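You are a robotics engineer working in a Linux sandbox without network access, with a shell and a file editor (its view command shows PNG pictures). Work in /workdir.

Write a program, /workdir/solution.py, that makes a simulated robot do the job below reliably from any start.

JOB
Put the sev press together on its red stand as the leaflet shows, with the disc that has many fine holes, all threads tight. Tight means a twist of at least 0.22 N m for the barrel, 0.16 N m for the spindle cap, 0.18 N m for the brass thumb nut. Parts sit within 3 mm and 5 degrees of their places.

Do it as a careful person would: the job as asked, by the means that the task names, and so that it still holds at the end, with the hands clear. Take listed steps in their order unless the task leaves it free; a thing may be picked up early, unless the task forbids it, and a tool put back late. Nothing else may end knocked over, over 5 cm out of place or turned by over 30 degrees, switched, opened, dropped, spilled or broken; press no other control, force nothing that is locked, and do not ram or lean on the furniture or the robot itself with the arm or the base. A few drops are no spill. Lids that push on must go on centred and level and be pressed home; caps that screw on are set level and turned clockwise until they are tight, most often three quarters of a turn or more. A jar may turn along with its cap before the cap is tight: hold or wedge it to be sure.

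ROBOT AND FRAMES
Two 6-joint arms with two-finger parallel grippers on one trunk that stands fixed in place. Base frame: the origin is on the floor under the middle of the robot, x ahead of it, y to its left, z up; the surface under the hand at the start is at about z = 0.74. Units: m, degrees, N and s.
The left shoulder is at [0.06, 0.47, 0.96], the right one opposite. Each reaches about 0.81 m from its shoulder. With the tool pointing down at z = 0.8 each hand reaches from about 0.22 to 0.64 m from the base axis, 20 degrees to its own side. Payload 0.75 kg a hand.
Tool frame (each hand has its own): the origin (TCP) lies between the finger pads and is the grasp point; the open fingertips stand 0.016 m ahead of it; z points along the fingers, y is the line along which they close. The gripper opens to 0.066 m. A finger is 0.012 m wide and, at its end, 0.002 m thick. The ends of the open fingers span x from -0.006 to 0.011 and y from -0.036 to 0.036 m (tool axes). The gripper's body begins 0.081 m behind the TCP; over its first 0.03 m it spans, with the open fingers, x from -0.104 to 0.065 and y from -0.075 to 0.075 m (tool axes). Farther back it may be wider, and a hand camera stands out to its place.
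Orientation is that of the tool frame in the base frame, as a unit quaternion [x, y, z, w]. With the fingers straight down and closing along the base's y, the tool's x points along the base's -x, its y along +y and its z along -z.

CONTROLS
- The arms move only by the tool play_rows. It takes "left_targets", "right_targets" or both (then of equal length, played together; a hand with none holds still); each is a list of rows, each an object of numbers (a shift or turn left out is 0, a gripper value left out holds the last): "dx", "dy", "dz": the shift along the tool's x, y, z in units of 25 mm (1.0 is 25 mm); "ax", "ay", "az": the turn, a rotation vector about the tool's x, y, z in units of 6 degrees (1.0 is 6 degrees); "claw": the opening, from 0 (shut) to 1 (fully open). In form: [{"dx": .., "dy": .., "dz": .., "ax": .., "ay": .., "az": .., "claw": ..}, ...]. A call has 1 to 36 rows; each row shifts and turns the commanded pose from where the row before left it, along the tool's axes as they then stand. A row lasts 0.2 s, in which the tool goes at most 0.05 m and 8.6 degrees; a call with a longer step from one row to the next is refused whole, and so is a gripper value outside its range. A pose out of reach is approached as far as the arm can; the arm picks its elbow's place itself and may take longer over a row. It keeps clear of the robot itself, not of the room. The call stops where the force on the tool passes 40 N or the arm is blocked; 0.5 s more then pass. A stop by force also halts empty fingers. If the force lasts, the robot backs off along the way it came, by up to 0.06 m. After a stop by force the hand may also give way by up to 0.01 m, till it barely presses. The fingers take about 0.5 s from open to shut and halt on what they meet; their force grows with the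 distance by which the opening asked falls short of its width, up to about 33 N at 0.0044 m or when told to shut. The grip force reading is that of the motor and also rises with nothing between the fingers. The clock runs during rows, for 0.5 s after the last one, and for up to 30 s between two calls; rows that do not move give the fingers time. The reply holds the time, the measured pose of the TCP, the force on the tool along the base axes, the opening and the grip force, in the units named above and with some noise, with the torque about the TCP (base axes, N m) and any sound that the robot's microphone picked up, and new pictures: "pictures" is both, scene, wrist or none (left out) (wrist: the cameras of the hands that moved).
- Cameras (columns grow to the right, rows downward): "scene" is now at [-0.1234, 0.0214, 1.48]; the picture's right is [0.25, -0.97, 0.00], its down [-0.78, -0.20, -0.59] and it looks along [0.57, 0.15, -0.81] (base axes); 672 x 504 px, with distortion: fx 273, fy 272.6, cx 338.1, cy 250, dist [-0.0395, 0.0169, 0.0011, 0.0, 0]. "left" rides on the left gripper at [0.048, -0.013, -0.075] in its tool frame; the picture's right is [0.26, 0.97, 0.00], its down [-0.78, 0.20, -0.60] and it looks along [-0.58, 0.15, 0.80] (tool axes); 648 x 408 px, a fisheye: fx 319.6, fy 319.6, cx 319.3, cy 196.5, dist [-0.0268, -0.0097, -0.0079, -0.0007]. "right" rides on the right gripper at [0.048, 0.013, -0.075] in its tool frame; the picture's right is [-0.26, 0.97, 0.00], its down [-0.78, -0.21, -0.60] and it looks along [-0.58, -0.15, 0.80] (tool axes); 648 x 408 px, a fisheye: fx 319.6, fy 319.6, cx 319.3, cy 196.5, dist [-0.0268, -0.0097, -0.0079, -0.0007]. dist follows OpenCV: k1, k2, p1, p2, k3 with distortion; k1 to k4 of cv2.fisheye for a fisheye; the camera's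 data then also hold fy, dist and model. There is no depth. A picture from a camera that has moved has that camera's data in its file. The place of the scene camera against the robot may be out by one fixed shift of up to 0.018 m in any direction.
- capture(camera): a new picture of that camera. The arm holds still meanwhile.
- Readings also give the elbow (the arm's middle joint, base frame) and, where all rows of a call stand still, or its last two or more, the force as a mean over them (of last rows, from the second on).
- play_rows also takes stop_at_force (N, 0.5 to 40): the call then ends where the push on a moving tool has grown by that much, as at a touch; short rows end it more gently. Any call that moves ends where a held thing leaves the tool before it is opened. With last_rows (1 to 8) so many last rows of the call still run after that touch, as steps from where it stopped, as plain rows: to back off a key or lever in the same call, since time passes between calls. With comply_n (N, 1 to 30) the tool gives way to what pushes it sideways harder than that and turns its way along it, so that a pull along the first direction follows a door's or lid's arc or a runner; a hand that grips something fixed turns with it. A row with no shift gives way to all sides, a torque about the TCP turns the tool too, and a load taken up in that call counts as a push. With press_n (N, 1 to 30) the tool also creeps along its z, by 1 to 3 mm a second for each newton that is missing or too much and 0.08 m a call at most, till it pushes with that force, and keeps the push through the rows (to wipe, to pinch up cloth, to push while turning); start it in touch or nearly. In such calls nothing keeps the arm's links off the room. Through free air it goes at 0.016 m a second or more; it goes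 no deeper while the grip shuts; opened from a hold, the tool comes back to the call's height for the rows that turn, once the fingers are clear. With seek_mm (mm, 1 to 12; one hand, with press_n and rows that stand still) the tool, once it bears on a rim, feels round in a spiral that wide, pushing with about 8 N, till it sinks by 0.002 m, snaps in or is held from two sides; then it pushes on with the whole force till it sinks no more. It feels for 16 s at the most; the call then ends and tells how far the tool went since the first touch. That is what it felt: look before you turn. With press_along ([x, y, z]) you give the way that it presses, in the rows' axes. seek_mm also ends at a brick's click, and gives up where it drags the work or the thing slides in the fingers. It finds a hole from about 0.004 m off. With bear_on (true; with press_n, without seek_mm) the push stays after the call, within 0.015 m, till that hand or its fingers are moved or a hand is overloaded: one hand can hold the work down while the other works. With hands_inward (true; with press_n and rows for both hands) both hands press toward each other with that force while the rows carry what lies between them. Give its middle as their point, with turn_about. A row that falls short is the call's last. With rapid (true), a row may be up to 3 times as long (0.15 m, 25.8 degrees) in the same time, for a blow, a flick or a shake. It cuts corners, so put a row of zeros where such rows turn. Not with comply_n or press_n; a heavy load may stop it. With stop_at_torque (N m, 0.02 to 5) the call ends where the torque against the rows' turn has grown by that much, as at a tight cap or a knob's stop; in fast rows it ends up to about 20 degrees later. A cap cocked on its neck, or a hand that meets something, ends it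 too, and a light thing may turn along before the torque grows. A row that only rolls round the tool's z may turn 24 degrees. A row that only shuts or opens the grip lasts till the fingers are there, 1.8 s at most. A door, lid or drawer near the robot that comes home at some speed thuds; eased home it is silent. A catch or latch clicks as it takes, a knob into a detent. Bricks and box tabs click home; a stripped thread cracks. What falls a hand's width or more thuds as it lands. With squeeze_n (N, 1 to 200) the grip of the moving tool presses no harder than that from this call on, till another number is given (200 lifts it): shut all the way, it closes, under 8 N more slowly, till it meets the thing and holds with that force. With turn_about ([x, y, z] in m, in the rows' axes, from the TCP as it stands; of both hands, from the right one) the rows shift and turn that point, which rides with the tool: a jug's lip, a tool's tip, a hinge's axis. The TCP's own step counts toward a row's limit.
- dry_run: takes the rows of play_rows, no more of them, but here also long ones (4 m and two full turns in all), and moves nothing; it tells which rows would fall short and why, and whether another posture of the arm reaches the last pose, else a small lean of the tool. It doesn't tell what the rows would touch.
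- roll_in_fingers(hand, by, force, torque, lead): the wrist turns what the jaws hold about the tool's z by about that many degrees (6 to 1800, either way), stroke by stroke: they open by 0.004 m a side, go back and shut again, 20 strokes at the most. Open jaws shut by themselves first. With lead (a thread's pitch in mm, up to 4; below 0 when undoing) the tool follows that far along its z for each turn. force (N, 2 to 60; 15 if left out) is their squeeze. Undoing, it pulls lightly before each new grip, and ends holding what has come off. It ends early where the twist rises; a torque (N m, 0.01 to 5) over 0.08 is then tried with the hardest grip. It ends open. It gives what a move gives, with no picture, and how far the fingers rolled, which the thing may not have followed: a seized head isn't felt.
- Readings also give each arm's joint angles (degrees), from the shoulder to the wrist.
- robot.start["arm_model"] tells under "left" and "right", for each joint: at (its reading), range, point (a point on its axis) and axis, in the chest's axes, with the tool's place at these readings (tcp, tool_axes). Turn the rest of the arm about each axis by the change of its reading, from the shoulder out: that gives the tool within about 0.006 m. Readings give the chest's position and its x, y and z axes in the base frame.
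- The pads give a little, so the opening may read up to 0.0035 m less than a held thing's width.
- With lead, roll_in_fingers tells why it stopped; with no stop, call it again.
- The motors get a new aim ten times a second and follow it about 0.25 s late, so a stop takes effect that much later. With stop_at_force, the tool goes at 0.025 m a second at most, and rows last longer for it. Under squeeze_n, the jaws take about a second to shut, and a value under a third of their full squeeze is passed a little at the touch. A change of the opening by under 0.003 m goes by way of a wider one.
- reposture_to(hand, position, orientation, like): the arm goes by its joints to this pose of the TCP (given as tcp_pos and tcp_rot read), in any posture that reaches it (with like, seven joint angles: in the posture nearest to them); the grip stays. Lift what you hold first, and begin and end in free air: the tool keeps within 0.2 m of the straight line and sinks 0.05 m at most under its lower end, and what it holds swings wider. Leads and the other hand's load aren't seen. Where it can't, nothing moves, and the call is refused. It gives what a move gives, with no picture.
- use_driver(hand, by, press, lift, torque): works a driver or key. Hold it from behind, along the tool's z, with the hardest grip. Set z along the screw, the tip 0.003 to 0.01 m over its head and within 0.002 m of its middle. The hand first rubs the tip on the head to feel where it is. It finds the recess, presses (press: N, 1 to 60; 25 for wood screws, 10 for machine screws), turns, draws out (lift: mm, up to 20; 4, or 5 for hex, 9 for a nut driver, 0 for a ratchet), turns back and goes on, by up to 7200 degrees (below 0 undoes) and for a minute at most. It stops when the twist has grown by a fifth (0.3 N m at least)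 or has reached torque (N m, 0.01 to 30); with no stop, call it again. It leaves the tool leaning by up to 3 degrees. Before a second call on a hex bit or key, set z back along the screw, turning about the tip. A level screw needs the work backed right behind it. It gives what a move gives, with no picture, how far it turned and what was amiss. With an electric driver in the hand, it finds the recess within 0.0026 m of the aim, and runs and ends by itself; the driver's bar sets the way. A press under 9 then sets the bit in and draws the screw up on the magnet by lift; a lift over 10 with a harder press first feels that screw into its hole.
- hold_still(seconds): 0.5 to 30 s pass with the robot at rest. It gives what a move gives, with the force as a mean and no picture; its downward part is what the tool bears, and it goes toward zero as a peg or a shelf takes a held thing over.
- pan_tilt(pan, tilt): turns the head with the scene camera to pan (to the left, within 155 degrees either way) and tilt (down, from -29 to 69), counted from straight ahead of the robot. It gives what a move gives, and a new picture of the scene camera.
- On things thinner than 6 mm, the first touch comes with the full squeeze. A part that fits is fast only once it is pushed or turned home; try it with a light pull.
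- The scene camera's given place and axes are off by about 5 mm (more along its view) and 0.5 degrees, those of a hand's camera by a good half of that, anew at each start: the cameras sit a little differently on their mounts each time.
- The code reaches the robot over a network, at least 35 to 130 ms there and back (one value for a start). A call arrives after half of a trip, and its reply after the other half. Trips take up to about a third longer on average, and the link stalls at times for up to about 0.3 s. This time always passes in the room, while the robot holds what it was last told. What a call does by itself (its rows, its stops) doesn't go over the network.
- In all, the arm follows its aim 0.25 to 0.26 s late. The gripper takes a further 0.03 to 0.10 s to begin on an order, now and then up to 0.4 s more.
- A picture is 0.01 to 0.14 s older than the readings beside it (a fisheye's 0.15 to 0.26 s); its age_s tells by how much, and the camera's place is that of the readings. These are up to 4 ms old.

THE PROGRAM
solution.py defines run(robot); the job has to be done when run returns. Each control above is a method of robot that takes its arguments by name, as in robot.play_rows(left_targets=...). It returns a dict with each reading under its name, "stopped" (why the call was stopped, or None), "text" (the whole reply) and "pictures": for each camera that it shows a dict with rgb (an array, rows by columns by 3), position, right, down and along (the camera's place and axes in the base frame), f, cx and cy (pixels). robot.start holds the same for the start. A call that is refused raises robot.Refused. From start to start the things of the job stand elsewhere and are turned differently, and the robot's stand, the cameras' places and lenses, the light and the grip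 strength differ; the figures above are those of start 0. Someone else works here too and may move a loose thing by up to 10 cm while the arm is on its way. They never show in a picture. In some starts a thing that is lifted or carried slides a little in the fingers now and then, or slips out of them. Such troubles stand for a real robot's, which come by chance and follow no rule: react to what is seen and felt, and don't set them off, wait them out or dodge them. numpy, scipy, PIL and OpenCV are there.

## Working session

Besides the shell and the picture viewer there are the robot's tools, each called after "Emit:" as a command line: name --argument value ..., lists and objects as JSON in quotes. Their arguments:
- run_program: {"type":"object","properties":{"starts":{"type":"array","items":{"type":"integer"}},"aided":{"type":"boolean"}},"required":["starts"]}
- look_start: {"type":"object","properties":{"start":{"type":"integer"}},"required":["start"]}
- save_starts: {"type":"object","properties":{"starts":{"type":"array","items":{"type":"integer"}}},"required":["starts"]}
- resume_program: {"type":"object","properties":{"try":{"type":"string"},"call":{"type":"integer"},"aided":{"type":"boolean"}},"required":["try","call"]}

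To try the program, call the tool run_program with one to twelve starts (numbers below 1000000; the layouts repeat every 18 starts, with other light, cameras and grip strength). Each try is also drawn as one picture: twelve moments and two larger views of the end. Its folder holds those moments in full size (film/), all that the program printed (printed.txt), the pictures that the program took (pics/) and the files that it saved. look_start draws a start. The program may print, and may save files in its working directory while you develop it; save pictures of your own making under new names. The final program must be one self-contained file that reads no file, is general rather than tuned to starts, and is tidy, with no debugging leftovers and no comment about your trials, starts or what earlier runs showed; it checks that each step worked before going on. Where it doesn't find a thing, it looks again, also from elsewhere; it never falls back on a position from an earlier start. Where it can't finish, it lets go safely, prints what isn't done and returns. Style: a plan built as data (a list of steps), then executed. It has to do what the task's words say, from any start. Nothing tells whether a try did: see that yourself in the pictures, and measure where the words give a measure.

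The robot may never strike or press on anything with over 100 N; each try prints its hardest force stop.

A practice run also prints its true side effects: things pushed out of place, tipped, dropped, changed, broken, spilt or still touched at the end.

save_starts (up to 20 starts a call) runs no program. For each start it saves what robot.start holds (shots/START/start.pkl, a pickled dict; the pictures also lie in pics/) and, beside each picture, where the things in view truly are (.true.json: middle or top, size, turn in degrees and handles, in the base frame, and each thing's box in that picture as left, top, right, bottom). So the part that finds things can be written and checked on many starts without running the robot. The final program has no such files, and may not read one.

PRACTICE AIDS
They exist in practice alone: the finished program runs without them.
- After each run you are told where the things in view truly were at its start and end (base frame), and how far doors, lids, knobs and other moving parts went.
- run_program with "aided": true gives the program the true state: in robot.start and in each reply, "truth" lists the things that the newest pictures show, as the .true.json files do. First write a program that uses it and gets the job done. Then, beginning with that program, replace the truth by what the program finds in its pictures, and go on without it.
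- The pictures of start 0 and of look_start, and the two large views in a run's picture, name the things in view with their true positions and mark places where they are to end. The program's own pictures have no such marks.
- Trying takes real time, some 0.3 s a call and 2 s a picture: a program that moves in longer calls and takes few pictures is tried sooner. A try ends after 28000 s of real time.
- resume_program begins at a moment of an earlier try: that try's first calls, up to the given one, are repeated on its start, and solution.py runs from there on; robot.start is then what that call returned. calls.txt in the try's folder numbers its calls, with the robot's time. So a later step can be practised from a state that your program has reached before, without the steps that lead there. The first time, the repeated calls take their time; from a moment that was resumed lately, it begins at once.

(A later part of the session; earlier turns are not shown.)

Emit:
run_program --starts '[147,148,149,150,151,152,153,154]'

```text
start 147: the program ran to its end; ended at 2000 s after 1055 calls; force stops 0; side effects: none; picture: runs/032_start147/film.png
truly, at the start (base frame, m): press stand middle [0.474, 0.069, 0.776], turned -131.0 degrees; catch pan middle [0.498, 0.362, 0.755], turned 37.0 degrees; six-sided ring middle [0.326, 0.102, 0.748], turned -83.0 degrees; fine-holed disc middle [0.376, 0.313, 0.759], turned -89.0 degrees; piston middle [0.619, -0.248, 0.756], turned 150.0 degrees; cross handle middle [0.402, -0.25, 0.751], turned -25.0 degrees; barrel middle [0.514, -0.11, 0.788], turned -90.0 degrees; spindle cap middle [0.352, -0.359, 0.784], turned -53.0 degrees; brass thumb nut middle [0.296, -0.009, 0.749], turned 144.0 degrees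; slit disc middle [0.377, 0.235, 0.759], turned -89.0 degrees; green tray middle [0.448, 0.314, 0.749], turned -89.0 degrees; star disc middle [0.375, 0.391, 0.759], turned -89.0 degrees; grey tray middle [0.439, -0.175, 0.748], turned -90.0 degrees; leaflet middle [0.724, 0.034, 0.873], turned -97.0 degrees
truly, at the end (base frame, m): press stand middle [0.474, 0.069, 0.776], turned -132.0 degrees; catch pan middle [0.457, 0.086, 0.759], turned -132.0 degrees; six-sided ring middle [0.474, 0.069, 0.814], turned -75.0 degrees; cross handle middle [0.475, 0.069, 0.963], turned 166.0 degrees; barrel middle [0.474, 0.069, 0.856], turned 31.0 degrees; spindle cap middle [0.474, 0.069, 0.932], turned 77.0 degrees; brass thumb nut middle [0.474, 0.069, 0.976], turned -125.0 degrees; folded yellow t-shirt middle [0.483, -0.659, 0.77], turned -89.0 degrees; star disc middle [0.375, 0.391, 0.759], turned -89.0 degrees; folded yellow t-shirt middle [0.487, -0.655, 0.75], turned -91.0 degrees; green tray middle [0.448, 0.314, 0.749], turned -89.0 degrees; slit disc middle [0.377, 0.235, 0.759], turned -89.0 degrees
Trouble: the pan is no longer where it was; trying again.
The sev press is put together.

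start 148: the program ran to its end; ended at 2745 s after 1505 calls; force stops 0; side effects: none; picture: runs/032_start148/film.png
truly, at the start (base frame, m): press stand middle [0.486, 0.062, 0.776], turned -2.0 degrees; catch pan middle [0.498, 0.328, 0.755], turned 91.0 degrees; six-sided ring middle [0.415, -0.087, 0.752], turned -89.0 degrees; fine-holed disc middle [0.358, 0.322, 0.759], turned -86.0 degrees; piston middle [0.58, -0.189, 0.756], turned -176.0 degrees; cross handle middle [0.315, -0.168, 0.757], turned 97.0 degrees; barrel middle [0.345, 0.118, 0.784], turned -176.0 degrees; spindle cap middle [0.434, -0.175, 0.788], turned -105.0 degrees; brass thumb nut middle [0.514, -0.352, 0.749], turned -157.0 degrees; slit disc middle [0.364, 0.244, 0.759], turned -86.0 degrees; grey tray middle [0.417, -0.162, 0.748], turned -89.0 degrees; green tray middle [0.43, 0.327, 0.749], turned -86.0 degrees; leaflet middle [0.696, 0.089, 0.873], turned -93.0 degrees; star disc middle [0.353, 0.4, 0.759], turned -86.0 degrees
truly, at the end (base frame, m): press stand middle [0.487, 0.062, 0.776], turned -3.0 degrees; catch pan middle [0.486, 0.037, 0.759], turned -3.0 degrees; six-sided ring middle [0.487, 0.062, 0.814], turned -126.0 degrees; cross handle middle [0.487, 0.062, 0.963], turned 103.0 degrees; barrel middle [0.487, 0.062, 0.856], turned -126.0 degrees; spindle cap middle [0.487, 0.062, 0.932], turned 16.0 degrees; brass thumb nut middle [0.487, 0.062, 0.976], turned -56.0 degrees; star disc middle [0.353, 0.4, 0.759], turned -86.0 degrees; folded yellow t-shirt middle [0.483, -0.659, 0.77], turned -89.0 degrees; folded yellow t-shirt middle [0.487, -0.655, 0.75], turned -91.0 degrees; green tray middle [0.43, 0.327, 0.749], turned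 -86.0 degrees; slit disc middle [0.364, 0.244, 0.759], turned -86.0 degrees
Trouble: the pan has slid in the fingers; trying again.
Trouble: the handle is no longer where it was; trying again.
The sev press is put together.

start 149: the program ran to its end; ended at 1865 s after 983 calls; force stops 0; side effects: none; picture: runs/032_start149/film.png
truly, at the start (base frame, m): press stand middle [0.427, 0.194, 0.776], turned -90.0 degrees; catch pan middle [0.463, 0.565, 0.755], turned 164.0 degrees; six-sided ring middle [0.389, 0.05, 0.752], turned -90.0 degrees; fine-holed disc middle [0.318, 0.475, 0.759], turned -93.0 degrees; piston middle [0.394, -0.03, 0.76], turned -90.0 degrees; cross handle middle [0.363, -0.101, 0.751], turned -166.0 degrees; barrel middle [0.569, -0.069, 0.784], turned 15.0 degrees; spindle cap middle [0.432, -0.198, 0.784], turned -151.0 degrees; brass thumb nut middle [0.319, 0.192, 0.749], turned -48.0 degrees; grey tray middle [0.389, -0.025, 0.748], turned -90.0 degrees; slit disc middle [0.314, 0.397, 0.759], turned -93.0 degrees; green tray middle [0.39, 0.472, 0.749], turned -93.0 degrees; leaflet middle [0.671, 0.194, 0.873], turned -91.0 degrees; star disc middle [0.321, 0.553, 0.759], turned -93.0 degrees
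truly, at the end (base frame, m): press stand middle [0.427, 0.193, 0.776], turned -90.0 degrees; catch pan middle [0.404, 0.192, 0.759], turned -91.0 degrees; six-sided ring middle [0.427, 0.193, 0.814], turned -93.0 degrees; cross handle middle [0.427, 0.193, 0.963], turned 80.0 degrees; barrel middle [0.427, 0.193, 0.856], turned 166.0 degrees; spindle cap middle [0.427, 0.193, 0.932], turned -9.0 degrees; brass thumb nut middle [0.427, 0.193, 0.976], turned 27.0 degrees; star disc middle [0.321, 0.553, 0.759], turned -93.0 degrees; folded yellow t-shirt middle [0.433, -0.509, 0.77], turned -89.0 degrees; green tray middle [0.39, 0.472, 0.749], turned -93.0 degrees; folded yellow t-shirt middle [0.437, -0.505, 0.75], turned -91.0 degrees; slit disc middle [0.314, 0.397, 0.759], turned -93.0 degrees; blue basket middle [0.664, -0.538, 0.757], turned 0.0 degrees
The sev press is put together.

start 150: the program ran to its end; ended at 1794 s after 882 calls; force stops 0; side effects: none; picture: runs/032_start150/film.png
truly, at the start (base frame, m): press stand middle [0.484, 0.169, 0.776], turned -117.0 degrees; catch pan middle [0.5, 0.426, 0.755], turned 118.0 degrees; six-sided ring middle [0.308, 0.083, 0.748], turned -107.0 degrees; fine-holed disc middle [0.367, 0.415, 0.759], turned -90.0 degrees; piston middle [0.371, -0.125, 0.76], turned -82.0 degrees; cross handle middle [0.306, 0.21, 0.747], turned 86.0 degrees; barrel middle [0.415, -0.017, 0.788], turned -39.0 degrees; spindle cap middle [0.578, -0.244, 0.784], turned 126.0 degrees; brass thumb nut middle [0.467, -0.165, 0.753], turned -32.0 degrees; grey tray middle [0.439, -0.075, 0.748], turned -90.0 degrees; slit disc middle [0.367, 0.337, 0.759], turned -90.0 degrees; green tray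 middle [0.439, 0.415, 0.749], turned -90.0 degrees; leaflet middle [0.722, 0.19, 0.873], turned -93.0 degrees; star disc middle [0.367, 0.493, 0.759], turned -90.0 degrees
truly, at the end (base frame, m): press stand middle [0.484, 0.168, 0.776], turned -117.0 degrees; catch pan middle [0.463, 0.18, 0.759], turned -117.0 degrees; six-sided ring middle [0.484, 0.168, 0.814], turned -180.0 degrees; cross handle middle [0.484, 0.169, 0.963], turned 139.0 degrees; barrel middle [0.484, 0.168, 0.856], turned 69.0 degrees; spindle cap middle [0.484, 0.168, 0.932], turned -133.0 degrees; brass thumb nut middle [0.484, 0.168, 0.976], turned 128.0 degrees; star disc middle [0.367, 0.493, 0.759], turned -90.0 degrees; folded yellow t-shirt middle [0.483, -0.559, 0.77], turned -89.0 degrees; folded yellow t-shirt middle [0.487, -0.555, 0.75], turned -91.0 degrees; green tray middle [0.439, 0.415, 0.749], turned -90.0 degrees; slit disc middle [0.367, 0.337, 0.759], turned -90.0 degrees
Trouble: the pan has slid in the fingers; trying again.
The sev press is put together.

start 151: the program ran to its end; ended at 2333 s after 1301 calls; force stops 0; side effects: none; picture: runs/032_start151/film.png
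truly, at the start (base frame, m): press stand middle [0.442, 0.215, 0.776], turned -85.0 degrees; catch pan middle [0.449, 0.532, 0.755], turned -171.0 degrees; six-sided ring middle [0.434, -0.052, 0.752], turned -17.0 degrees; fine-holed disc middle [0.329, 0.485, 0.759], turned -84.0 degrees; piston middle [0.331, -0.209, 0.756], turned -134.0 degrees; cross handle middle [0.353, -0.037, 0.751], turned 77.0 degrees; barrel middle [0.285, 0.212, 0.784], turned -152.0 degrees; spindle cap middle [0.547, -0.123, 0.784], turned -34.0 degrees; brass thumb nut middle [0.433, -0.195, 0.749], turned 28.0 degrees; slit disc middle [0.337, 0.407, 0.759], turned -84.0 degrees; leaflet middle [0.671, 0.27, 0.873], turned -87.0 degrees; grey tray middle [0.386, -0.019, 0.748], turned -91.0 degrees; green tray middle [0.4, 0.492, 0.749], turned -84.0 degrees; star disc middle [0.32, 0.562, 0.759], turned -84.0 degrees
truly, at the end (base frame, m): press stand middle [0.443, 0.214, 0.776], turned -86.0 degrees; catch pan middle [0.419, 0.211, 0.759], turned -86.0 degrees; six-sided ring middle [0.443, 0.214, 0.814], turned 32.0 degrees; piston middle [0.331, -0.209, 0.756], turned -134.0 degrees; cross handle middle [0.353, -0.037, 0.751], turned 77.0 degrees; barrel middle [0.443, 0.214, 0.856], turned -98.0 degrees; spindle cap middle [0.547, -0.123, 0.784], turned -34.0 degrees; brass thumb nut middle [0.433, -0.195, 0.749], turned 28.0 degrees; star disc middle [0.32, 0.562, 0.759], turned -84.0 degrees; folded yellow t-shirt middle [0.433, -0.509, 0.77], turned -89.0 degrees; green tray middle [0.4, 0.493, 0.749], turned -84.0 degrees; folded yellow t-shirt middle [0.437, -0.505, 0.75], turned -91.0 degrees; slit disc middle [0.337, 0.407, 0.759], turned -84.0 degrees;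 blue basket middle [0.664, -0.538, 0.757], turned 0.0 degrees
Trouble: the left arm was stopped on its way: stopped in row 11 (left hand): the held thing left the tool; the commanded pose is now the measured one; trying again.
Trouble: the fingers missed the pan; trying again.
Trouble: the left arm was stopped on its way: stopped in row 8 (left hand): the held thing left the tool; the commanded pose is now the measured one; trying again.
Trouble: the disc is no longer where it was; trying again.
Trouble: the left arm was stopped on its way: stopped in row 18 (left hand): the held thing left the tool; the commanded pose is now the measured one; trying again.
Trouble: the barrel doesn't get tight; trying again.
Trouble: the barrel doesn't get tight; trying again.
Trouble: the barrel doesn't get tight; trying again.
Trouble: the barrel doesn't get tight; trying again.
Trouble: the barrel doesn't get tight; trying again.
Trouble: the barrel doesn't get tight; trying again.
Trouble: the barrel doesn't get tight; trying again.
Trouble: the barrel doesn't get tight; trying again.
Trouble: the barrel doesn't get tight; trying again.
Trouble: the barrel doesn't get tight; trying again.
Trouble: the barrel doesn't get tight; trying again.
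Giving up: the barrel could not be mounted. Still to be mounted, tightened or checked: barrel, piston, cap, handle, nut, pan.

start 152: the program ran to its end; ended at 1758 s after 881 calls; force stops 0; side effects: none; picture: runs/032_start152/film.png
truly, at the start (base frame, m): press stand middle [0.44, 0.168, 0.776], turned -111.0 degrees; catch pan middle [0.492, 0.415, 0.755], turned 99.0 degrees; six-sided ring middle [0.417, -0.062, 0.752], turned -177.0 degrees; fine-holed disc middle [0.362, 0.414, 0.759], turned -89.0 degrees; piston middle [0.535, -0.232, 0.756], turned 62.0 degrees; cross handle middle [0.329, -0.072, 0.759], turned 82.0 degrees; barrel middle [0.509, 0.014, 0.788], turned -54.0 degrees; spindle cap middle [0.362, -0.245, 0.784], turned 16.0 degrees; brass thumb nut middle [0.582, -0.074, 0.749], turned -148.0 degrees; slit disc middle [0.363, 0.336, 0.759], turned -89.0 degrees; grey tray middle [0.439, -0.075, 0.748], turned -90.0 degrees; green tray middle [0.434, 0.415, 0.749], turned -89.0 degrees; leaflet middle [0.717, 0.229, 0.873], turned -85.0 degrees; star disc middle [0.36, 0.492, 0.759], turned -89.0 degrees
truly, at the end (base frame, m): press stand middle [0.44, 0.167, 0.776], turned -112.0 degrees; catch pan middle [0.418, 0.177, 0.759], turned -112.0 degrees; six-sided ring middle [0.44, 0.167, 0.814], turned -175.0 degrees; cross handle middle [0.44, 0.168, 0.963], turned 146.0 degrees; barrel middle [0.44, 0.167, 0.856], turned 57.0 degrees; spindle cap middle [0.44, 0.167, 0.932], turned 54.0 degrees; brass thumb nut middle [0.44, 0.167, 0.976], turned -19.0 degrees; star disc middle [0.36, 0.492, 0.759], turned -89.0 degrees; folded yellow t-shirt middle [0.483, -0.559, 0.77], turned -89.0 degrees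; folded yellow t-shirt middle [0.487, -0.555, 0.75], turned -91.0 degrees; green tray middle [0.434, 0.415, 0.749], turned -89.0 degrees; slit disc middle [0.364, 0.336, 0.759], turned -89.0 degrees
The sev press is put together.

start 153: the program ran to its end; ended at 2227 s after 1123 calls; force stops 1, the hardest at 40 N; side effects: none; picture: runs/032_start153/film.png
truly, at the start (base frame, m): press stand middle [0.393, 0.104, 0.776], turned 178.0 degrees; catch pan middle [0.467, 0.367, 0.755], turned -174.0 degrees; six-sided ring middle [0.439, -0.1, 0.752], turned -90.0 degrees; fine-holed disc middle [0.364, 0.327, 0.759], turned -86.0 degrees; piston middle [0.513, 0.108, 0.756], turned -103.0 degrees; cross handle middle [0.306, -0.046, 0.747], turned 90.0 degrees; barrel middle [0.618, -0.194, 0.784], turned 99.0 degrees; spindle cap middle [0.543, -0.352, 0.784], turned -124.0 degrees; brass thumb nut middle [0.294, -0.257, 0.749], turned -159.0 degrees; grey tray middle [0.439, -0.175, 0.748], turned -90.0 degrees; slit disc middle [0.37, 0.25, 0.759], turned -86.0 degrees; green tray middle [0.436, 0.332, 0.749], turned -86.0 degrees
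truly, at the end (base frame, m): press stand middle [0.394, 0.104, 0.776], turned 177.0 degrees; catch pan middle [0.395, 0.128, 0.759], turned 177.0 degrees; six-sided ring middle [0.394, 0.104, 0.814], turned -65.0 degrees; cross handle middle [0.394, 0.105, 0.963], turned 132.0 degrees; barrel middle [0.394, 0.104, 0.856], turned -40.0 degrees; spindle cap middle [0.394, 0.104, 0.932], turned 133.0 degrees; brass thumb nut middle [0.394, 0.104, 0.976], turned -30.0 degrees; star disc middle [0.36, 0.405, 0.759], turned -86.0 degrees; folded yellow t-shirt middle [0.483, -0.659, 0.77], turned -89.0 degrees; folded yellow t-shirt middle [0.487, -0.655, 0.75], turned -91.0 degrees; green tray middle [0.436, 0.332, 0.749], turned -86.0 degrees; slit disc middle [0.37, 0.25, 0.759], turned -86.0 degrees
Trouble: the pan is no longer where it was; trying again.
Trouble: the pan sits askew in the fingers; trying again.
Trouble: the pan sits askew in the fingers; trying again.
Trouble: the right arm was stopped on its way: stopped in row 3 (right hand): the force on the tool passed its limit at 40 N (the readings are from after the stop); the commanded pose is now the measured one; trying again.
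Trouble: the barrel is no longer where it was; trying again.
The sev press is put together.

start 154: the program ran to its end; ended at 2436 s after 1197 calls; force stops 0; side effects: none; picture: runs/032_start154/film.png
truly, at the start (base frame, m): press stand middle [0.442, 0.197, 0.776], turned 86.0 degrees; catch pan middle [0.492, 0.459, 0.755], turned -3.0 degrees; six-sided ring middle [0.302, 0.225, 0.748], turned 88.0 degrees; fine-holed disc middle [0.374, 0.435, 0.759], turned -93.0 degrees; piston middle [0.592, -0.109, 0.756], turned 22.0 degrees; cross handle middle [0.55, 0.07, 0.755], turned -103.0 degrees; barrel middle [0.491, -0.241, 0.784], turned -12.0 degrees; spindle cap middle [0.514, -0.049, 0.788], turned 96.0 degrees; brass thumb nut middle [0.393, -0.127, 0.753], turned -104.0 degrees; slit disc middle [0.369, 0.357, 0.759], turned -93.0 degrees; grey tray middle [0.439, -0.075, 0.748], turned -90.0 degrees; green tray middle [0.445, 0.431, 0.749], turned -93.0 degrees; leaflet middle [0.72, 0.173, 0.873], turned -78.0 degrees; star disc middle [0.378, 0.513, 0.759], turned -93.0 degrees
truly, at the end (base frame, m): press stand middle [0.443, 0.196, 0.776], turned 85.0 degrees; catch pan middle [0.467, 0.193, 0.759], turned 85.0 degrees; six-sided ring middle [0.443, 0.196, 0.814], turned 142.0 degrees; cross handle middle [0.442, 0.196, 0.963], turned -4.0 degrees; barrel middle [0.443, 0.196, 0.856], turned 20.0 degrees; spindle cap middle [0.443, 0.196, 0.932], turned 86.0 degrees; brass thumb nut middle [0.443, 0.196, 0.976], turned 161.0 degrees; star disc middle [0.378, 0.513, 0.759], turned -93.0 degrees; folded yellow t-shirt middle [0.483, -0.559, 0.77], turned -89.0 degrees; folded yellow t-shirt middle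 [0.487, -0.555, 0.75], turned -91.0 degrees; green tray middle [0.446, 0.431, 0.749], turned -93.0 degrees; slit disc middle [0.369, 0.357, 0.759], turned -93.0 degrees
Trouble: the pan is no longer where it was; trying again.
Trouble: the ring slipped out of the fingers; trying again.
Trouble: the disc slipped out of the fingers; trying again.
Trouble: the handle lies where no hand can move it from; trying again.
Trouble: the handle lies where no hand can move it from; trying again.
Trouble: the handle lies where no hand can move it from; trying again.
Trouble: the handle lies where no hand can move it from; trying again.
Trouble: the handle lies where no hand can move it from; trying again.
Trouble: the handle lies where no hand can move it from; trying again.
Trouble: the handle lies where no hand can move it from; trying again.
Trouble: the handle lies where no hand can move it from; trying again.
Trouble: the nut slipped out of the fingers; trying again.
The sev press is put together.
```

```bash
cd /workdir && cat runs/032_start151/printed.txt | head -30; wc -l runs/032_start151/calls.txt; grep -n "roll_in_fingers" runs/032_start151/calls.txt | cut -c1-400 | head -40
```

```text
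Trouble: the left arm was stopped on its way: stopped in row 11 (left hand): the held thing left the tool; the commanded pose is now the measured one; trying again.
Trouble: the fingers missed the pan; trying again.
Trouble: the left arm was stopped on its way: stopped in row 8 (left hand): the held thing left the tool; the commanded pose is now the measured one; trying again.
Trouble: the disc is no longer where it was; trying again.
Trouble: the left arm was stopped on its way: stopped in row 18 (left hand): the held thing left the tool; the commanded pose is now the measured one; trying again.
Trouble: the barrel doesn't get tight; trying again.
Trouble: the barrel doesn't get tight; trying again.
Trouble: the barrel doesn't get tight; trying again.
Trouble: the barrel doesn't get tight; trying again.
Trouble: the barrel doesn't get tight; trying again.
Trouble: the barrel doesn't get tight; trying again.
Trouble: the barrel doesn't get tight; trying again.
Trouble: the barrel doesn't get tight; trying again.
Trouble: the barrel doesn't get tight; trying again.
Trouble: the barrel doesn't get tight; trying again.
Trouble: the barrel doesn't get tight; trying again.
Giving up: the barrel could not be mounted. Still to be mounted, tightened or checked: barrel, piston, cap, handle, nut, pan.
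1301 runs/032_start151/calls.txt
```

```bash
cd /workdir && cat src/7_mounting.py src/8_plan.py
```

```text
# ---------------------------------------------------------------- mounting

THREAD = 6 * MM  # how far each of the three threads runs
PLAY = 2.8       # mm by which a part may be seen off its seat
FELT = 0.08      # N m from which the hand feels that something resists its turning
KEY_PLAY = 11    # degrees that the handle turns to either side on its square


class Fitter(Handler):
    """Mounts the parts on the stand."""

    def seat(self, step, yaw=0.0):
        return self.places["stand"] @ shift(z=step.seat * MM) @ turn(Z, yaw)

    def offset(self, step):
        """The pose of the step's part relative to its seat."""
        return inv(self.seat(step)) @ self.places.get(step.part, np.eye(4))

    # ---- the pan

    def way_in(self, step, hold):
        """The effort of the easiest way for the pan to slide in, and the poses along it, relative to its seat."""
        arm, offers = self.worker, [(np.inf, [])]
        blind = hold[0, 3] > 0  # the camera then has the stand behind it
        for side, yaw, height in product((0, -35, 35), (0, -30, 30, -60, 60, -85, 85), (12, 20)):
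            way = [shift(side * MM * out ** 2, -y * MM, height * MM) @ turn(Z, yaw * out)
                   for y, out in ((106, 1), (85, 0.9), (60, 0.65), (30, 0.3), (5, 0))]
            poses = [self.seat(step) @ pose for pose in [shift(z=0.07) @ way[0], *way]]
            free = self.clearance(np.vstack([moved(pose, part_points("pan")) for pose in poses]), ["pan", "stand"])
            if free > 6 * MM and all(stretch(arm, pose @ inv(hold)) < 0.9 for pose in poses):
                cost = abs(side) / 100 + abs(yaw) / 100 + height / 40 + 0.012 / free + 1.5 * blind
                if cost < min(offer[0] for offer in offers):
                    efforts = [self.effort(arm, pose @ inv(hold), 0.02, "pan") for pose in [*poses, self.seat(step)]]
                    offers.append((cost + max(efforts), way))
        return min(offers, key=lambda offer: offer[0])

    def slide_in(self, step):
        if norm(self.offset(step)[:3, 3]) < 0.02:
            self.take_again(step)
        else:
            self.carry_in(step)
        arm = self.worker
        for height in (5, 1.2):
            arm.settle(self.seat(step) @ shift(z=height * MM) @ inv(arm.hold), 0.6 * MM)
        self.feel_load(arm)
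        self.release(arm)
        self.withdraw(arm, 0.06)

    def take_again(self, step):
        """Takes a part that lies almost in its place."""
        if self.measure(step).share < LIKELY:
            self.locate(step.part)
            raise Trouble(f"the {step.part} was not where it was left")
        self.take_easiest([grip for arm, end in product(self.arms, (0, 1))
                           for grip in self.grips(arm, step.part, self.places[step.part], ALL_TILTS, end=end)])

    def take_easiest(self, grips):
        grip = min(grips, key=lambda one: one.effort, default=None)
        if not grip or grip.effort == np.inf:
            raise Trouble("no hand gets at the part")
        self.worker = grip.arm
        self.hover(grip)
        self.take(grip)

    def carry_in(self, step):
        for name in ("barrel", "piston", "cap"):
            if name in self.places and self.before_stand(self.places[name][:3, 3]) < 0.09:
                self.locate(name)
                self.move_nearer(name)
        arm = self.fetch("pan", lambda hold: self.way_in(step, hold)[0])
        hold, way = arm.hold, self.way_in(step, arm.hold)[1]
        if not way:
            raise Trouble("the pan has no way in")

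        def tool(pose):
            return self.seat(step) @ pose @ inv(arm.hold)

        self.approach(step, lambda: tool(shift(z=0.065) @ way[0]))
        passed = []
        try:
            for pose in way:
                if norm(between(hold, arm.hold)[:3]) > 6 * MM:
                    raise Trouble("the pan has slid in the fingers")
                passed.append(arm.pose())
                if arm.slide(tool(pose), 0.008, rest=2):
                    raise Trouble("the pan is stuck on its way in")
                if self.align(step, widely=pose is way[0]) > 8 * MM:
                    raise Trouble("the stand has been moved")
        except Trouble:
            for pose in reversed(passed):
                arm.slide(pose)
            raise

    # ---- parts that come from above

    def align(self, step, widely=True):
        """One look at the load and the press together; returns how far the press was off."""
        return self.find_press([self.check_load(self.worker)], (step.seat + step.entry) * MM, widely=widely)

    def approach(self, step, tool):
        """Carries the part to the pose that the function gives, and follows the press if it has been moved."""
        for _ in range(3):
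            self.travel(self.worker, tool())
            if self.align(step) < 8 * MM:
                return
        raise Trouble("the press doesn't stay in its place")

    def from_above(self, step, hold, yaws):
        """The effort and the turn with which a part in this hold is best brought to its seat."""
        offers = []
        for yaw in yaws:
            tool = shift(z=(step.entry + 5) * MM) @ self.seat(step, yaw) @ inv(hold)
            if stretch(self.worker, shift(z=0.025) @ tool) < 0.9:
                offers.append((self.effort(self.worker, tool, PARTS[step.part].width * MM, step.part), yaw))
        return min(offers, default=(np.inf, 0))

    def bring_over(self, step, choose):
        """Fetches the part and holds it just over its entry, turned as the function chooses; returns that turn."""
        arm = self.fetch(step.part, lambda hold: choose(hold)[0])
        effort, yaw = choose(arm.hold)[:2]
        if effort == np.inf:
            raise Trouble(f"the {step.part} sits badly in the fingers")

        def tool(height):
            return shift(z=(step.entry + height) * MM) @ self.seat(step, yaw) @ inv(arm.hold)

        self.approach(step, lambda: tool(25))
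        arm.slide(tool(9), rest=2)
        if self.align(step) > 4 * MM:
            arm.slide(tool(9), rest=2)
            self.align(step)
        arm.settle(tool(4), 0.5 * MM)
        return yaw

    def touch_down(self, step, yaw, home, deepest=-6, twists=(0,)):
        """Lowers the part, and tries round about where it catches, till it is within home (mm) of its seat."""
        arm = self.worker
        around = [radius * turn(Z, bearing)[:2, 0]
                  for radius, apart in ((0, 360), (1.1, 72), (2.2, 45)) for bearing in range(0, 360, apart)]
        for offset, twist in sorted(product(around, twists), key=lambda guess: norm([*guess[0], guess[1] / 14]))[:24]:
            tool = shift(*offset * MM) @ self.seat(step, yaw + twist) @ inv(arm.hold)
            height = between(tool, arm.pose())[2] / MM + 2.5 * (arm.push() > TOUCH)
            arm.settle(shift(z=height * MM) @ tool, 0.5 * MM, 5)
            if self.advance(arm, tool, Z, [*np.arange(height - 1.8, deepest, -1.8), deepest]) < home:
                self.feel_load(arm)
                return
        arm.slide(shift(z=0.04) @ arm.pose())
        raise Trouble(f"the {step.part} doesn't go in")

    def lay_in(self, step):
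        yaw = self.bring_over(step, lambda hold: self.from_above(step, hold, range(0, 360, 60)))
        self.touch_down(step, yaw, 3)
        self.release(self.worker)
        self.withdraw(self.worker, 0.04)

    def key_on(self, step):
        views = self.close_views(self.seat(step)[:3, 3], 25, 0.12, self.left)
        register(views, SHAPES["cap"][2:], self.places["cap"], slack(3, 1, 0.01, 0.01))
        self.places["cap"] = best_turn(views, SHAPES["cap"], SQUARE, self.places["cap"], range(0, 90, 2))
        square = wrapped(heading((inv(self.places["stand"]) @ self.places["cap"])[:3, 0]), 90)
        yaw = self.bring_over(step, lambda hold: self.from_above(step, hold, square + np.arange(0, 360, 90)))
        self.touch_down(step, yaw, 3.5, twists=(0, -14, 14, -32, 32))
        self.feel_square()
        self.centre_on_square()

    def off_square(self, pose):
        """By how many degrees a handle at this pose is turned from the middle of its play."""
        return wrapped(heading(pose[:3, 0]) - heading(self.places["cap"][:3, 0]), 90)

    def feel_square(self):
        """Turns the held handle till it bears on the spindle's square, and so learns exactly how that is turned."""
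        arm, resisted = self.worker, 0
        for _ in range(2 * KEY_PLAY):
            before = arm.pose()
            if self.nudge_round(1.5) > 2 * FELT and self.nudge_round(0.2) > 2 * FELT:
                resisted += 1
                if between(arm.pose(), before)[5] < 1.55 * DEG or resisted == 3:
                    self.places["cap"] = spun(self.places["cap"], self.off_square(arm.pose() @ arm.hold) + KEY_PLAY)
                    return

    def centre_on_square(self):
        """Turns the held handle to the middle of its play, with too little force to undo a thread, and lets go."""
        arm = self.worker
        for _ in range(2 * KEY_PLAY):
            off = self.off_square(arm.pose() @ arm.hold)
            if abs(off) < 1 or np.sign(off) * (self.nudge_round(np.clip(0.7 * off, -2, 2)) + WRIST_FRICTION) > 3 * FELT:
                break
        self.release(arm)
        self.withdraw(arm, 0.05)

    def square_up(self, step):
        """Takes the handle by one end and sets it straight, if it has crept round under the loose nut."""
        name, arm, grips = step.part, self.worker, []
        if not self.inspect(step):
            raise Trouble(f"the {name} is not on its square")
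        off = self.off_square(self.places[name])
        if abs(off) > 2.5:
            for kind, hold in [*holds(name, self.places[name], end=-1), *holds(name, self.places[name], end=1)]:
                tools = [spun(self.places[name], yaw) @ inv(hold) @ shift(z=-back)
                         for yaw, back in product((0, -off), (0, 0.025))]
                effort = sum(self.effort(arm, tool, 35 * MM, name) for tool in tools)
                grips += [Grip(arm, name, hold, kind, 19 * MM, 35 * MM, effort)] if effort < np.inf else []
        if grips:
            self.take_easiest(grips)
            self.turned[name] = 0
            self.centre_on_square()

    def drop_in(self, step):
        """Lets go of a part in a hole that is too narrow for the fingers to follow it to the bottom."""
        arm = self.worker
        yaw = self.bring_over(step, lambda hold: self.from_above(step, hold, range(0, 360, 20)))
        tool = self.seat(step, yaw) @ inv(arm.hold)
        hand = moved(tool, hand_points(round(arm.width / MM) + 5))
        heights = np.arange(step.entry + 9, 0, -0.5)
        lowest = min(takewhile(lambda up: self.clearance(hand + up * MM * Z) > 1.5 * MM, heights), default=heights[0])
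        inside = max(lowest, step.entry - 10)
        self.touch_down(step, yaw, inside + 4, inside)
        self.advance(arm, shift(z=between(arm.pose(), tool)[2]) @ arm.pose(), Z, np.arange(lowest, inside, 4)[::-1])
        self.feel_load(arm)
        self.release(arm, 5 * MM)
        arm.slide(shift(z=0.04) @ arm.pose(), 0.008)
        arm.grip(OPEN)

    def drop_flat(self, step):
        """Drops the disc in; if it is wedged aslant in the ring, presses its high edge down with the fingertips."""
        arm, offset = self.worker, self.offset(step)
        if norm(offset[:3, 3]) > 0.01 or lean(offset) < 10:
            self.drop_in(step)
            return
        edge = moved(self.places[step.part], 0.023 * Y)
        tools = [shift(*edge) @ turn(Z, yaw) @ turn(Y, tilt) @ DOWN @ inv(TIP)
                 for yaw, tilt in product(range(0, 360, 30), TILTS)]
        tool = min(tools, key=lambda one: self.effort(arm, shift(z=0.01) @ one, MM, step.part))
        self.travel(arm, shift(z=0.04) @ tool)
        arm.grip(0)
        arm.settle(shift(z=0.01) @ tool, 0.6 * MM)
        self.advance(arm, tool, Z, range(6, -int(0.4 * lean(offset)), -2))
        arm.slide(shift(z=0.04) @ arm.pose())
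        arm.grip(OPEN)

    # ---- threads

    def stroke(self, step, hold):
        """The effort, first turn and length of the longest clockwise stroke for a part in this hold."""
        arm, runs, last = self.worker, [[]], None
        for yaw in range(720, 0, -15):
            tool = shift(z=step.entry * MM) @ self.seat(step, yaw) @ inv(hold)
            joints = arm.chain.posture(tool) if stretch(arm, shift(z=0.025) @ tool) < 0.85 else None
            if joints is not None and self.room(arm, joints, OPEN, [step.part, "stand", *self.mounted]) < 15 * MM:
                joints = None
            if joints is None or last is None or np.abs(joints - last).max() > 40 * DEG:
                runs.append([])
            runs[-1].append(yaw)
            last = joints
        run = max(runs, key=len)
        length = min(run[0] - run[-1], 300 / (1 + lean(hold @ DOWN) / 18))
        return (450 / length if length > 50 else np.inf), (run[0] + run[-1] + length) / 2, length

    def screw_on(self, step):
        """Starts the part on its thread, then takes it anew in the best grip for turning, and tightens it."""
        name = step.part
        if name not in self.turned:
            self.touch_down(step, self.bring_over(step, lambda hold: self.stroke(step, hold)), step.entry / 2 + 3.3)
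            self.turned[name] = 0
            self.run_down(step, self.stroke(step, self.worker.hold)[2])
            self.release(self.worker)
            self.withdraw(self.worker, tallness(name))
        arm = self.worker
        hold = min(dict(holds(name, np.eye(4))).values(), key=lambda one: self.stroke(step, one)[0])
        tool = self.on_thread(step, self.stroke(step, hold)[1]) @ inv(hold)
        self.travel(arm, arm.chain.within_reach(tool @ shift(z=-tallness(name))))
        arm.slide(tool @ shift(z=-0.025))
        arm.settle(tool @ shift(z=-0.025), MM)
        arm.slide(tool, 0.005, rest=2)
        self.tighten(step, hold)
        self.withdraw(arm, tallness(name))

    def on_thread(self, step, yaw):
        """Where the part is by the turns that it has had."""
        return shift(z=THREAD * max(0, 1 - self.turned[step.part] / (step.turns * 360))) @ self.seat(step, yaw)

    def regrip(self, step, yaw, hold):
        """Centres the open hand on the part that sits on its thread, and shuts it."""
        arm, name = self.worker, step.part
        self.find_press([arm.look()], (step.seat + PARTS[name].pinch[2]) * MM,
                        [(SHAPES[name], self.on_thread(step, yaw))], widely=False)
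        self.places[name] = self.on_thread(step, yaw)
        arm.settle(self.places[name] @ inv(hold), 0.6 * MM, 12)
        self.shut_on(arm, name, PARTS[name].width * MM, hold)

    def tighten(self, step, hold):
        """Turns the part, grip by grip, till it has borne more than its twist in two grips, and by enough in all.

        What is enough shrinks from grip to grip, since weak fingers slip at little more than that twist.
        """
        arm, name = self.worker, step.part
        _, first, length = self.stroke(step, hold)
        begun, torque, surplus = self.turned[name], 0, []
        last = step.turns * 360 - step.loose if step.loose else np.inf
        while self.turned[name] < (step.turns + 3) * 360 and len(surplus) < 18:
            used = self.turned[name] - begun
            if used > length - 30:
                arm.trace([shift(z=3 * MM * (part > 0)) @ self.on_thread(step, first - part) @ inv(hold)
                           for part in np.linspace(used, 0, int(used / 8) + 2)], rest=2)
                begun, used = self.turned[name], 0
            self.regrip(step, first - used, hold)
            torque = self.run_down(step, min(length - used, last - self.turned[name]), torque > FELT)
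            self.release(arm)
            surplus += [max(0, torque - step.twist)] if torque > FELT else []
            tight = np.count_nonzero(surplus) > 1 and sum(surplus) > 0.22 - 0.012 * len(surplus)
            if tight or self.turned[name] > last - 30:
                return
        raise Trouble(f"the {name} doesn't get tight")

    def held_yaw(self, step):
        return heading((inv(self.seat(step)) @ self.worker.pose() @ self.worker.hold)[:3, 0])

    def run_down(self, step, length, resists=False):
        """One clockwise stroke, by small steps near the thread's end; returns the torque that the part bore."""
        arm, name, torque = self.worker, step.part, 0
        end = self.turned[name] + length
        while torque < FELT and not self.squeezed_out():
            free, yaw = step.turns * 360 - 60 - self.turned[name], self.held_yaw(step)
            if end - self.turned[name] < (8 if free > 10 else 30):
                break
            if (resists or self.twist(step, min(np.clip(free, 10, 60), end - self.turned[name]))
                    or arm.torque() > (step.twist if free > 10 else FELT)):
                torque, resists = self.wind_up(step.twist + 0.14), False
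            self.turned[name] += wrapped(yaw - self.held_yaw(step))
        return torque

    def squeezed_out(self):
        """True if the part has rolled to the edge of the pads."""
        return self.worker.reading("width") < self.worker.width - 1.5 * MM

    def twist(self, step, by):
        """Turns the held part clockwise about the axis of the press; tells whether a torque stopped the hand."""
        arm, yaw = self.worker, self.held_yaw(step)
        height = between(self.seat(step), arm.pose() @ arm.hold)[2] + np.clip((arm.push() - 7) / 6, -0.7, 0.7) * MM
        height = np.clip(height, *between(self.seat(step), self.on_thread(step, 0))[2] + np.array([-2, 0.5]) * MM)
        stopped = arm.trace([shift(z=height) @ self.seat(step, yaw - part) @ inv(arm.hold)
                             for part in np.linspace(0, by, int(by / 5) + 2)[1:]], stop_at_torque=0.25)
        self.feel_load(arm)
        return stopped

    def nudge_round(self, degrees):
        """Moves the aim a little clockwise about the held part's axis; returns the torque."""
        arm = self.worker
        arm.play(rows_between(np.eye(4), arm.hold @ turn(Z, -degrees) @ inv(arm.hold)) + [{"dx": 0.0}] * 2)
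        self.feel_load(arm)
        return arm.torque()

    def wind_up(self, enough):
        """Turns the held part on till the torque is enough or has stopped growing; returns what it has twice borne."""
        torques = [self.nudge_round(1), self.nudge_round(0.3)]
        while sorted(torques)[-2] < enough and len(torques) - np.argmax(torques) < 5 and not self.squeezed_out():
            torques.append(self.nudge_round(np.clip((enough - torques[-1]) / 0.04, 0.3, 1.8)))
        return sorted(torques)[-2]

    # ---- checking

    def measure(self, step):
        """Looks at the press from several sides and finds the part against it."""
        name, shape = step.part, SHAPES[step.part]
        yaw = heading(self.offset(step)[:3, 0])
        target = moved(self.seat(step), PARTS[name].pinch[2] * MM * Z)
        views = self.close_views(target, step.slant, 0.19, self.left, step.views)
        self.find_press(views, target[2] - TABLE, [(shape, self.seat(step, yaw))])
        seat = self.seat(step, yaw)
        press = self.press(seat)
        register(views, press, seat, slack(1, 1, 0.3, 0.3), [(shape, seat)])
        if name == "piston":  # down in the barrel, only its stem shows plainly
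            press, shape = press + shape[:1], shape[1:]
        others, yaws = [(press, seat)], range(-24, 25, 4) if name == "handle" else [0]
        seated = search(views, shape, [spun(seat, yaw) for yaw in yaws], 0, MM, LEVEL, others=others)
        loose = sighting(views, shape, fit(views, shape, seat, LOOSE, WIDE, others), others)
        found = loose if loose.share > seated.share + 0.15 else seated
        if name == "disc":  # brass in brass, it shows better by its holes than by its edge
            plane = plane_of_holes(views, seat)
            found = Sighting(plane, MANY / LIKELY, holes(views, plane))
        self.places[name] = found.pose if found.share > LIKELY else seat
        return found

    def inspect(self, step, play=PLAY):
        """True if the part is seen to sit within the play (mm) of its place."""
        found = self.measure(step)
        seat = self.seat(step, 0 if step.part == "pan" else heading(self.offset(step)[:3, 0]))
        up = shift(z=PARTS[step.part].pinch[2] * MM)
        error = between(seat @ up, found.pose @ up)
        sits = found.share > step.shows and norm(error[:3] * (1, 1, 0.6)) < play * MM and norm(error[3:]) < 4 * DEG
        if sits and step.part != "pan":
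            self.places[step.part] = seat
        return sits

    def fell_into_place(self, step):
        """After a trouble near the press: looks whether the part is there, and tells whether it needs nothing more."""
        if norm(self.offset(step)[:2, 3]) > 0.06 or step.part == "pan":
            return False
        if step.turns and self.measure(step).share < LIKELY:
            self.turned.pop(step.part, None)
        return not step.turns and self.inspect(step)

    def carry_out(self, step):
        """Does the step and checks it, beginning anew after any trouble."""
        self.mounted = [name for name in self.mounted if name != step.part]
        for attempt in range(12):
            try:
                for arm in self.arms if attempt else []:
                    self.let_go(arm)
                if attempt or not self.mounted:
                    self.locate_press()
                if step.first and attempt < 3:
                    step.first(self)
                play = min(PLAY, step.play + 0.4 * attempt)
                if not (self.inspect(step, play) if step.if_off else attempt and self.fell_into_place(step)):
                    step.mount(self, step)
                    if not self.inspect(step, play):
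                        raise Trouble(f"the {step.part} doesn't sit right")
                self.mounted.append(step.part)
                return
            except (Trouble, self.robot.Refused) as trouble:
                print(f"Trouble: {trouble}; trying again.")
        raise Trouble(f"the {step.part} could not be mounted")

    def get_ready(self):
        for _ in range(3):
            with suppress(Trouble):
                self.find_furnishings()
                if self.calibrate():
                    self.survey()
                    return
        raise Trouble("the stand can't be made out")

# ---------------------------------------------------------------- the plan

@dataclass(frozen=True)
class Step:
    """One picture of the leaflet, or a last touch."""
    part: str
    mount: Callable
    seat: float         # mm from the stand's foot to the part's foot
    entry: float = 0    # mm over its seat at which the part begins to go in
    turns: float = 0    # of its thread
    twist: float = 0    # N m that make it tight
    loose: float = 0    # degrees short of the thread's end at which it is left for now, if it is
    views: int = 2      # pictures in which it is checked afterwards
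    slant: float = 35   # degrees from the vertical at which they are taken
    shows: float = LIKELY  # the share of its outline that they must show
    first: Callable = None  # what had best be done before it
    play: float = PLAY  # mm off its seat from which a first mounting is done over
    if_off: bool = False  # True if the step is left out while the part is still within that play


PLAN = [
    Step("pan", Fitter.slide_in, seat=8, views=4, play=1.8),
    Step("ring", Fitter.lay_in, seat=66, entry=6),
    Step("disc", Fitter.drop_flat, seat=70, entry=14, slant=20),
    Step("barrel", Fitter.screw_on, seat=72, entry=10, turns=3, twist=0.22, first=Fitter.make_room),
    Step("piston", Fitter.drop_in, seat=72, entry=88, slant=8, shows=0.62),
    Step("cap", Fitter.screw_on, seat=149, entry=11, turns=3, twist=0.16),
    Step("handle", Fitter.key_on, seat=215.8, entry=17),
    Step("nut", Fitter.screw_on, seat=227, entry=9, turns=6, twist=0.18, loose=60),
    Step("handle", Fitter.square_up, seat=215.8),
    Step("nut", Fitter.screw_on, seat=227, entry=9, turns=6, twist=0.18),
    Step("pan", Fitter.slide_in, seat=8, views=4, play=2.4, if_off=True),
]


def run(robot):
    fitter, done = Fitter(robot), 0
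    try:
        fitter.get_ready()
        for step in PLAN:
            fitter.carry_out(step)
            done += 1
        print("The sev press is put together.")
    except (Trouble, robot.Refused) as trouble:
        undone = dict.fromkeys(step.part for step in PLAN[done:])
        print(f"Giving up: {trouble}. Still to be mounted, tightened or checked: {', '.join(undone)}.")
    for arm in fitter.arms:
        with suppress(Trouble, robot.Refused):
            fitter.let_go(arm)
            fitter.park(arm)
```

```bash
cd /workdir && ls runs/032_start151/ ; ls runs/032_start151/pics | wc -l; sed -n 380,560p runs/032_start151/calls.txt | cut -c1-170
```

```text
calls.txt
film
film.png
pics
printed.txt
solution.py
398
380 884.5 s play_rows
381 884.6 s capture
382 890.2 s play_rows
383 890.3 s capture
384 892.0 s play_rows
385 892.1 s capture
386 893.2 s play_rows
387 894.0 s play_rows
388 895.0 s play_rows
389 895.8 s play_rows
390 896.6 s play_rows
391 897.4 s play_rows
392 898.2 s play_rows
393 899.0 s play_rows
394 899.8 s play_rows
395 900.5 s play_rows
396 901.7 s play_rows
397 903.9 s play_rows
398 903.9 s capture
399 910.5 s play_rows
400 910.5 s capture
401 914.4 s play_rows
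402 914.4 s capture
403 917.8 s play_rows
404 918.5 s play_rows
405 919.5 s play_rows
406 920.3 s play_rows
407 921.1 s play_rows
408 921.9 s play_rows
409 922.6 s play_rows
410 923.4 s play_rows
411 924.2 s play_rows
412 925.0 s play_rows
413 925.8 s play_rows
414 926.6 s play_rows
415 927.4 s play_rows
416 928.2 s play_rows
417 929.0 s play_rows
418 929.8 s play_rows
419 930.5 s play_rows
420 934.6 s play_rows
421 937.8 s play_rows
422 941.0 s play_rows
423 944.6 s play_rows
424 948.9 s play_rows
425 950.7 s play_rows
426 952.3 s play_rows
427 953.7 s play_rows
428 962.4 s play_rows
429 969.0 s play_rows
430 970.1 s play_rows
431 970.9 s play_rows
432 973.1 s play_rows
433 973.3 s capture
434 974.7 s play_rows
435 978.7 s play_rows
436 981.9 s play_rows
437 986.4 s play_rows
438 990.4 s play_rows
439 993.6 s play_rows
440 995.6 s play_rows
441 1003.5 s play_rows
442 1005.1 s play_rows
443 1005.2 s capture
444 1006.3 s play_rows
445 1007.1 s play_rows
446 1007.9 s play_rows
447 1009.1 s play_rows
448 1014.7 s play_rows
449 1019.1 s play_rows
450 1023.1 s play_rows
451 1027.6 s play_rows
452 1032.0 s play_rows
453 1033.8 s play_rows
454 1041.7 s play_rows
455 1043.2 s play_rows
456 1043.3 s capture
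457 1044.4 s play_rows
458 1045.2 s play_rows
459 1046.4 s play_rows
460 1051.2 s play_rows
461 1054.8 s play_rows
462 1056.4 s play_rows
463 1057.6 s play_rows
464 1058.8 s play_rows
465 1060.0 s play_rows
466 1061.6 s play_rows
467 1063.3 s play_rows
468 1064.5 s play_rows
469 1065.7 s play_rows
470 1066.9 s play_rows
471 1068.2 s play_rows
472 1069.4 s play_rows
473 1070.6 s play_rows
474 1071.8 s play_rows
475 1072.9 s play_rows
476 1074.1 s play_rows
477 1075.3 s play_rows
478 1076.3 s play_rows
479 1076.4 s capture
480 1077.5 s play_rows
481 1078.2 s play_rows
482 1079.0 s play_rows
483 1079.8 s play_rows
484 1080.6 s play_rows
485 1081.4 s play_rows
486 1082.6 s play_rows
487 1083.8 s play_rows
488 1085.0 s play_rows
489 1086.2 s play_rows
490 1087.3 s play_rows
491 1088.5 s play_rows
492 1089.7 s play_rows
493 1090.9 s play_rows
494 1092.1 s play_rows
495 1093.7 s play_rows
496 1094.9 s play_rows
497 1096.1 s play_rows
498 1097.2 s play_rows
499 1098.4 s play_rows
500 1099.6 s play_rows
501 1100.8 s play_rows
502 1102.0 s play_rows
503 1103.2 s play_rows
504 1104.3 s play_rows
505 1105.5 s play_rows
506 1106.7 s play_rows
507 1107.9 s play_rows
508 1109.1 s play_rows
509 1116.9 s play_rows
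510 1118.1 s play_rows
511 1118.2 s capture
512 1119.2 s play_rows
513 1120.4 s play_rows
514 1121.6 s play_rows
515 1122.8 s play_rows
516 1123.9 s play_rows
517 1125.1 s play_rows
518 1126.3 s play_rows
519 1127.5 s play_rows
520 1128.7 s play_rows
521 1129.9 s play_rows
522 1131.0 s play_rows
523 1132.2 s play_rows
524 1133.4 s play_rows
525 1135.0 s play_rows
526 1136.2 s play_rows
527 1137.4 s play_rows
528 1138.6 s play_rows
529 1139.8 s play_rows
530 1140.9 s play_rows
531 1142.1 s play_rows
532 1143.3 s play_rows
533 1144.5 s play_rows
534 1145.7 s play_rows
535 1146.9 s play_rows
536 1148.0 s play_rows
537 1149.2 s play_rows
538 1150.4 s play_rows
539 1151.6 s play_rows
540 1153.6 s play_rows
541 1153.7 s capture
542 1154.8 s play_rows
543 1155.5 s play_rows
544 1156.7 s play_rows
545 1157.9 s play_rows
546 1159.1 s play_rows
547 1160.3 s play_rows
548 1161.5 s play_rows
549 1162.7 s play_rows
550 1163.8 s play_rows
551 1165.0 s play_rows
552 1166.2 s play_rows
553 1167.8 s play_rows
554 1169.0 s play_rows
555 1170.2 s play_rows
556 1171.4 s play_rows
557 1172.6 s play_rows
558 1173.8 s play_rows
559 1175.0 s play_rows
560 1176.2 s play_rows
```

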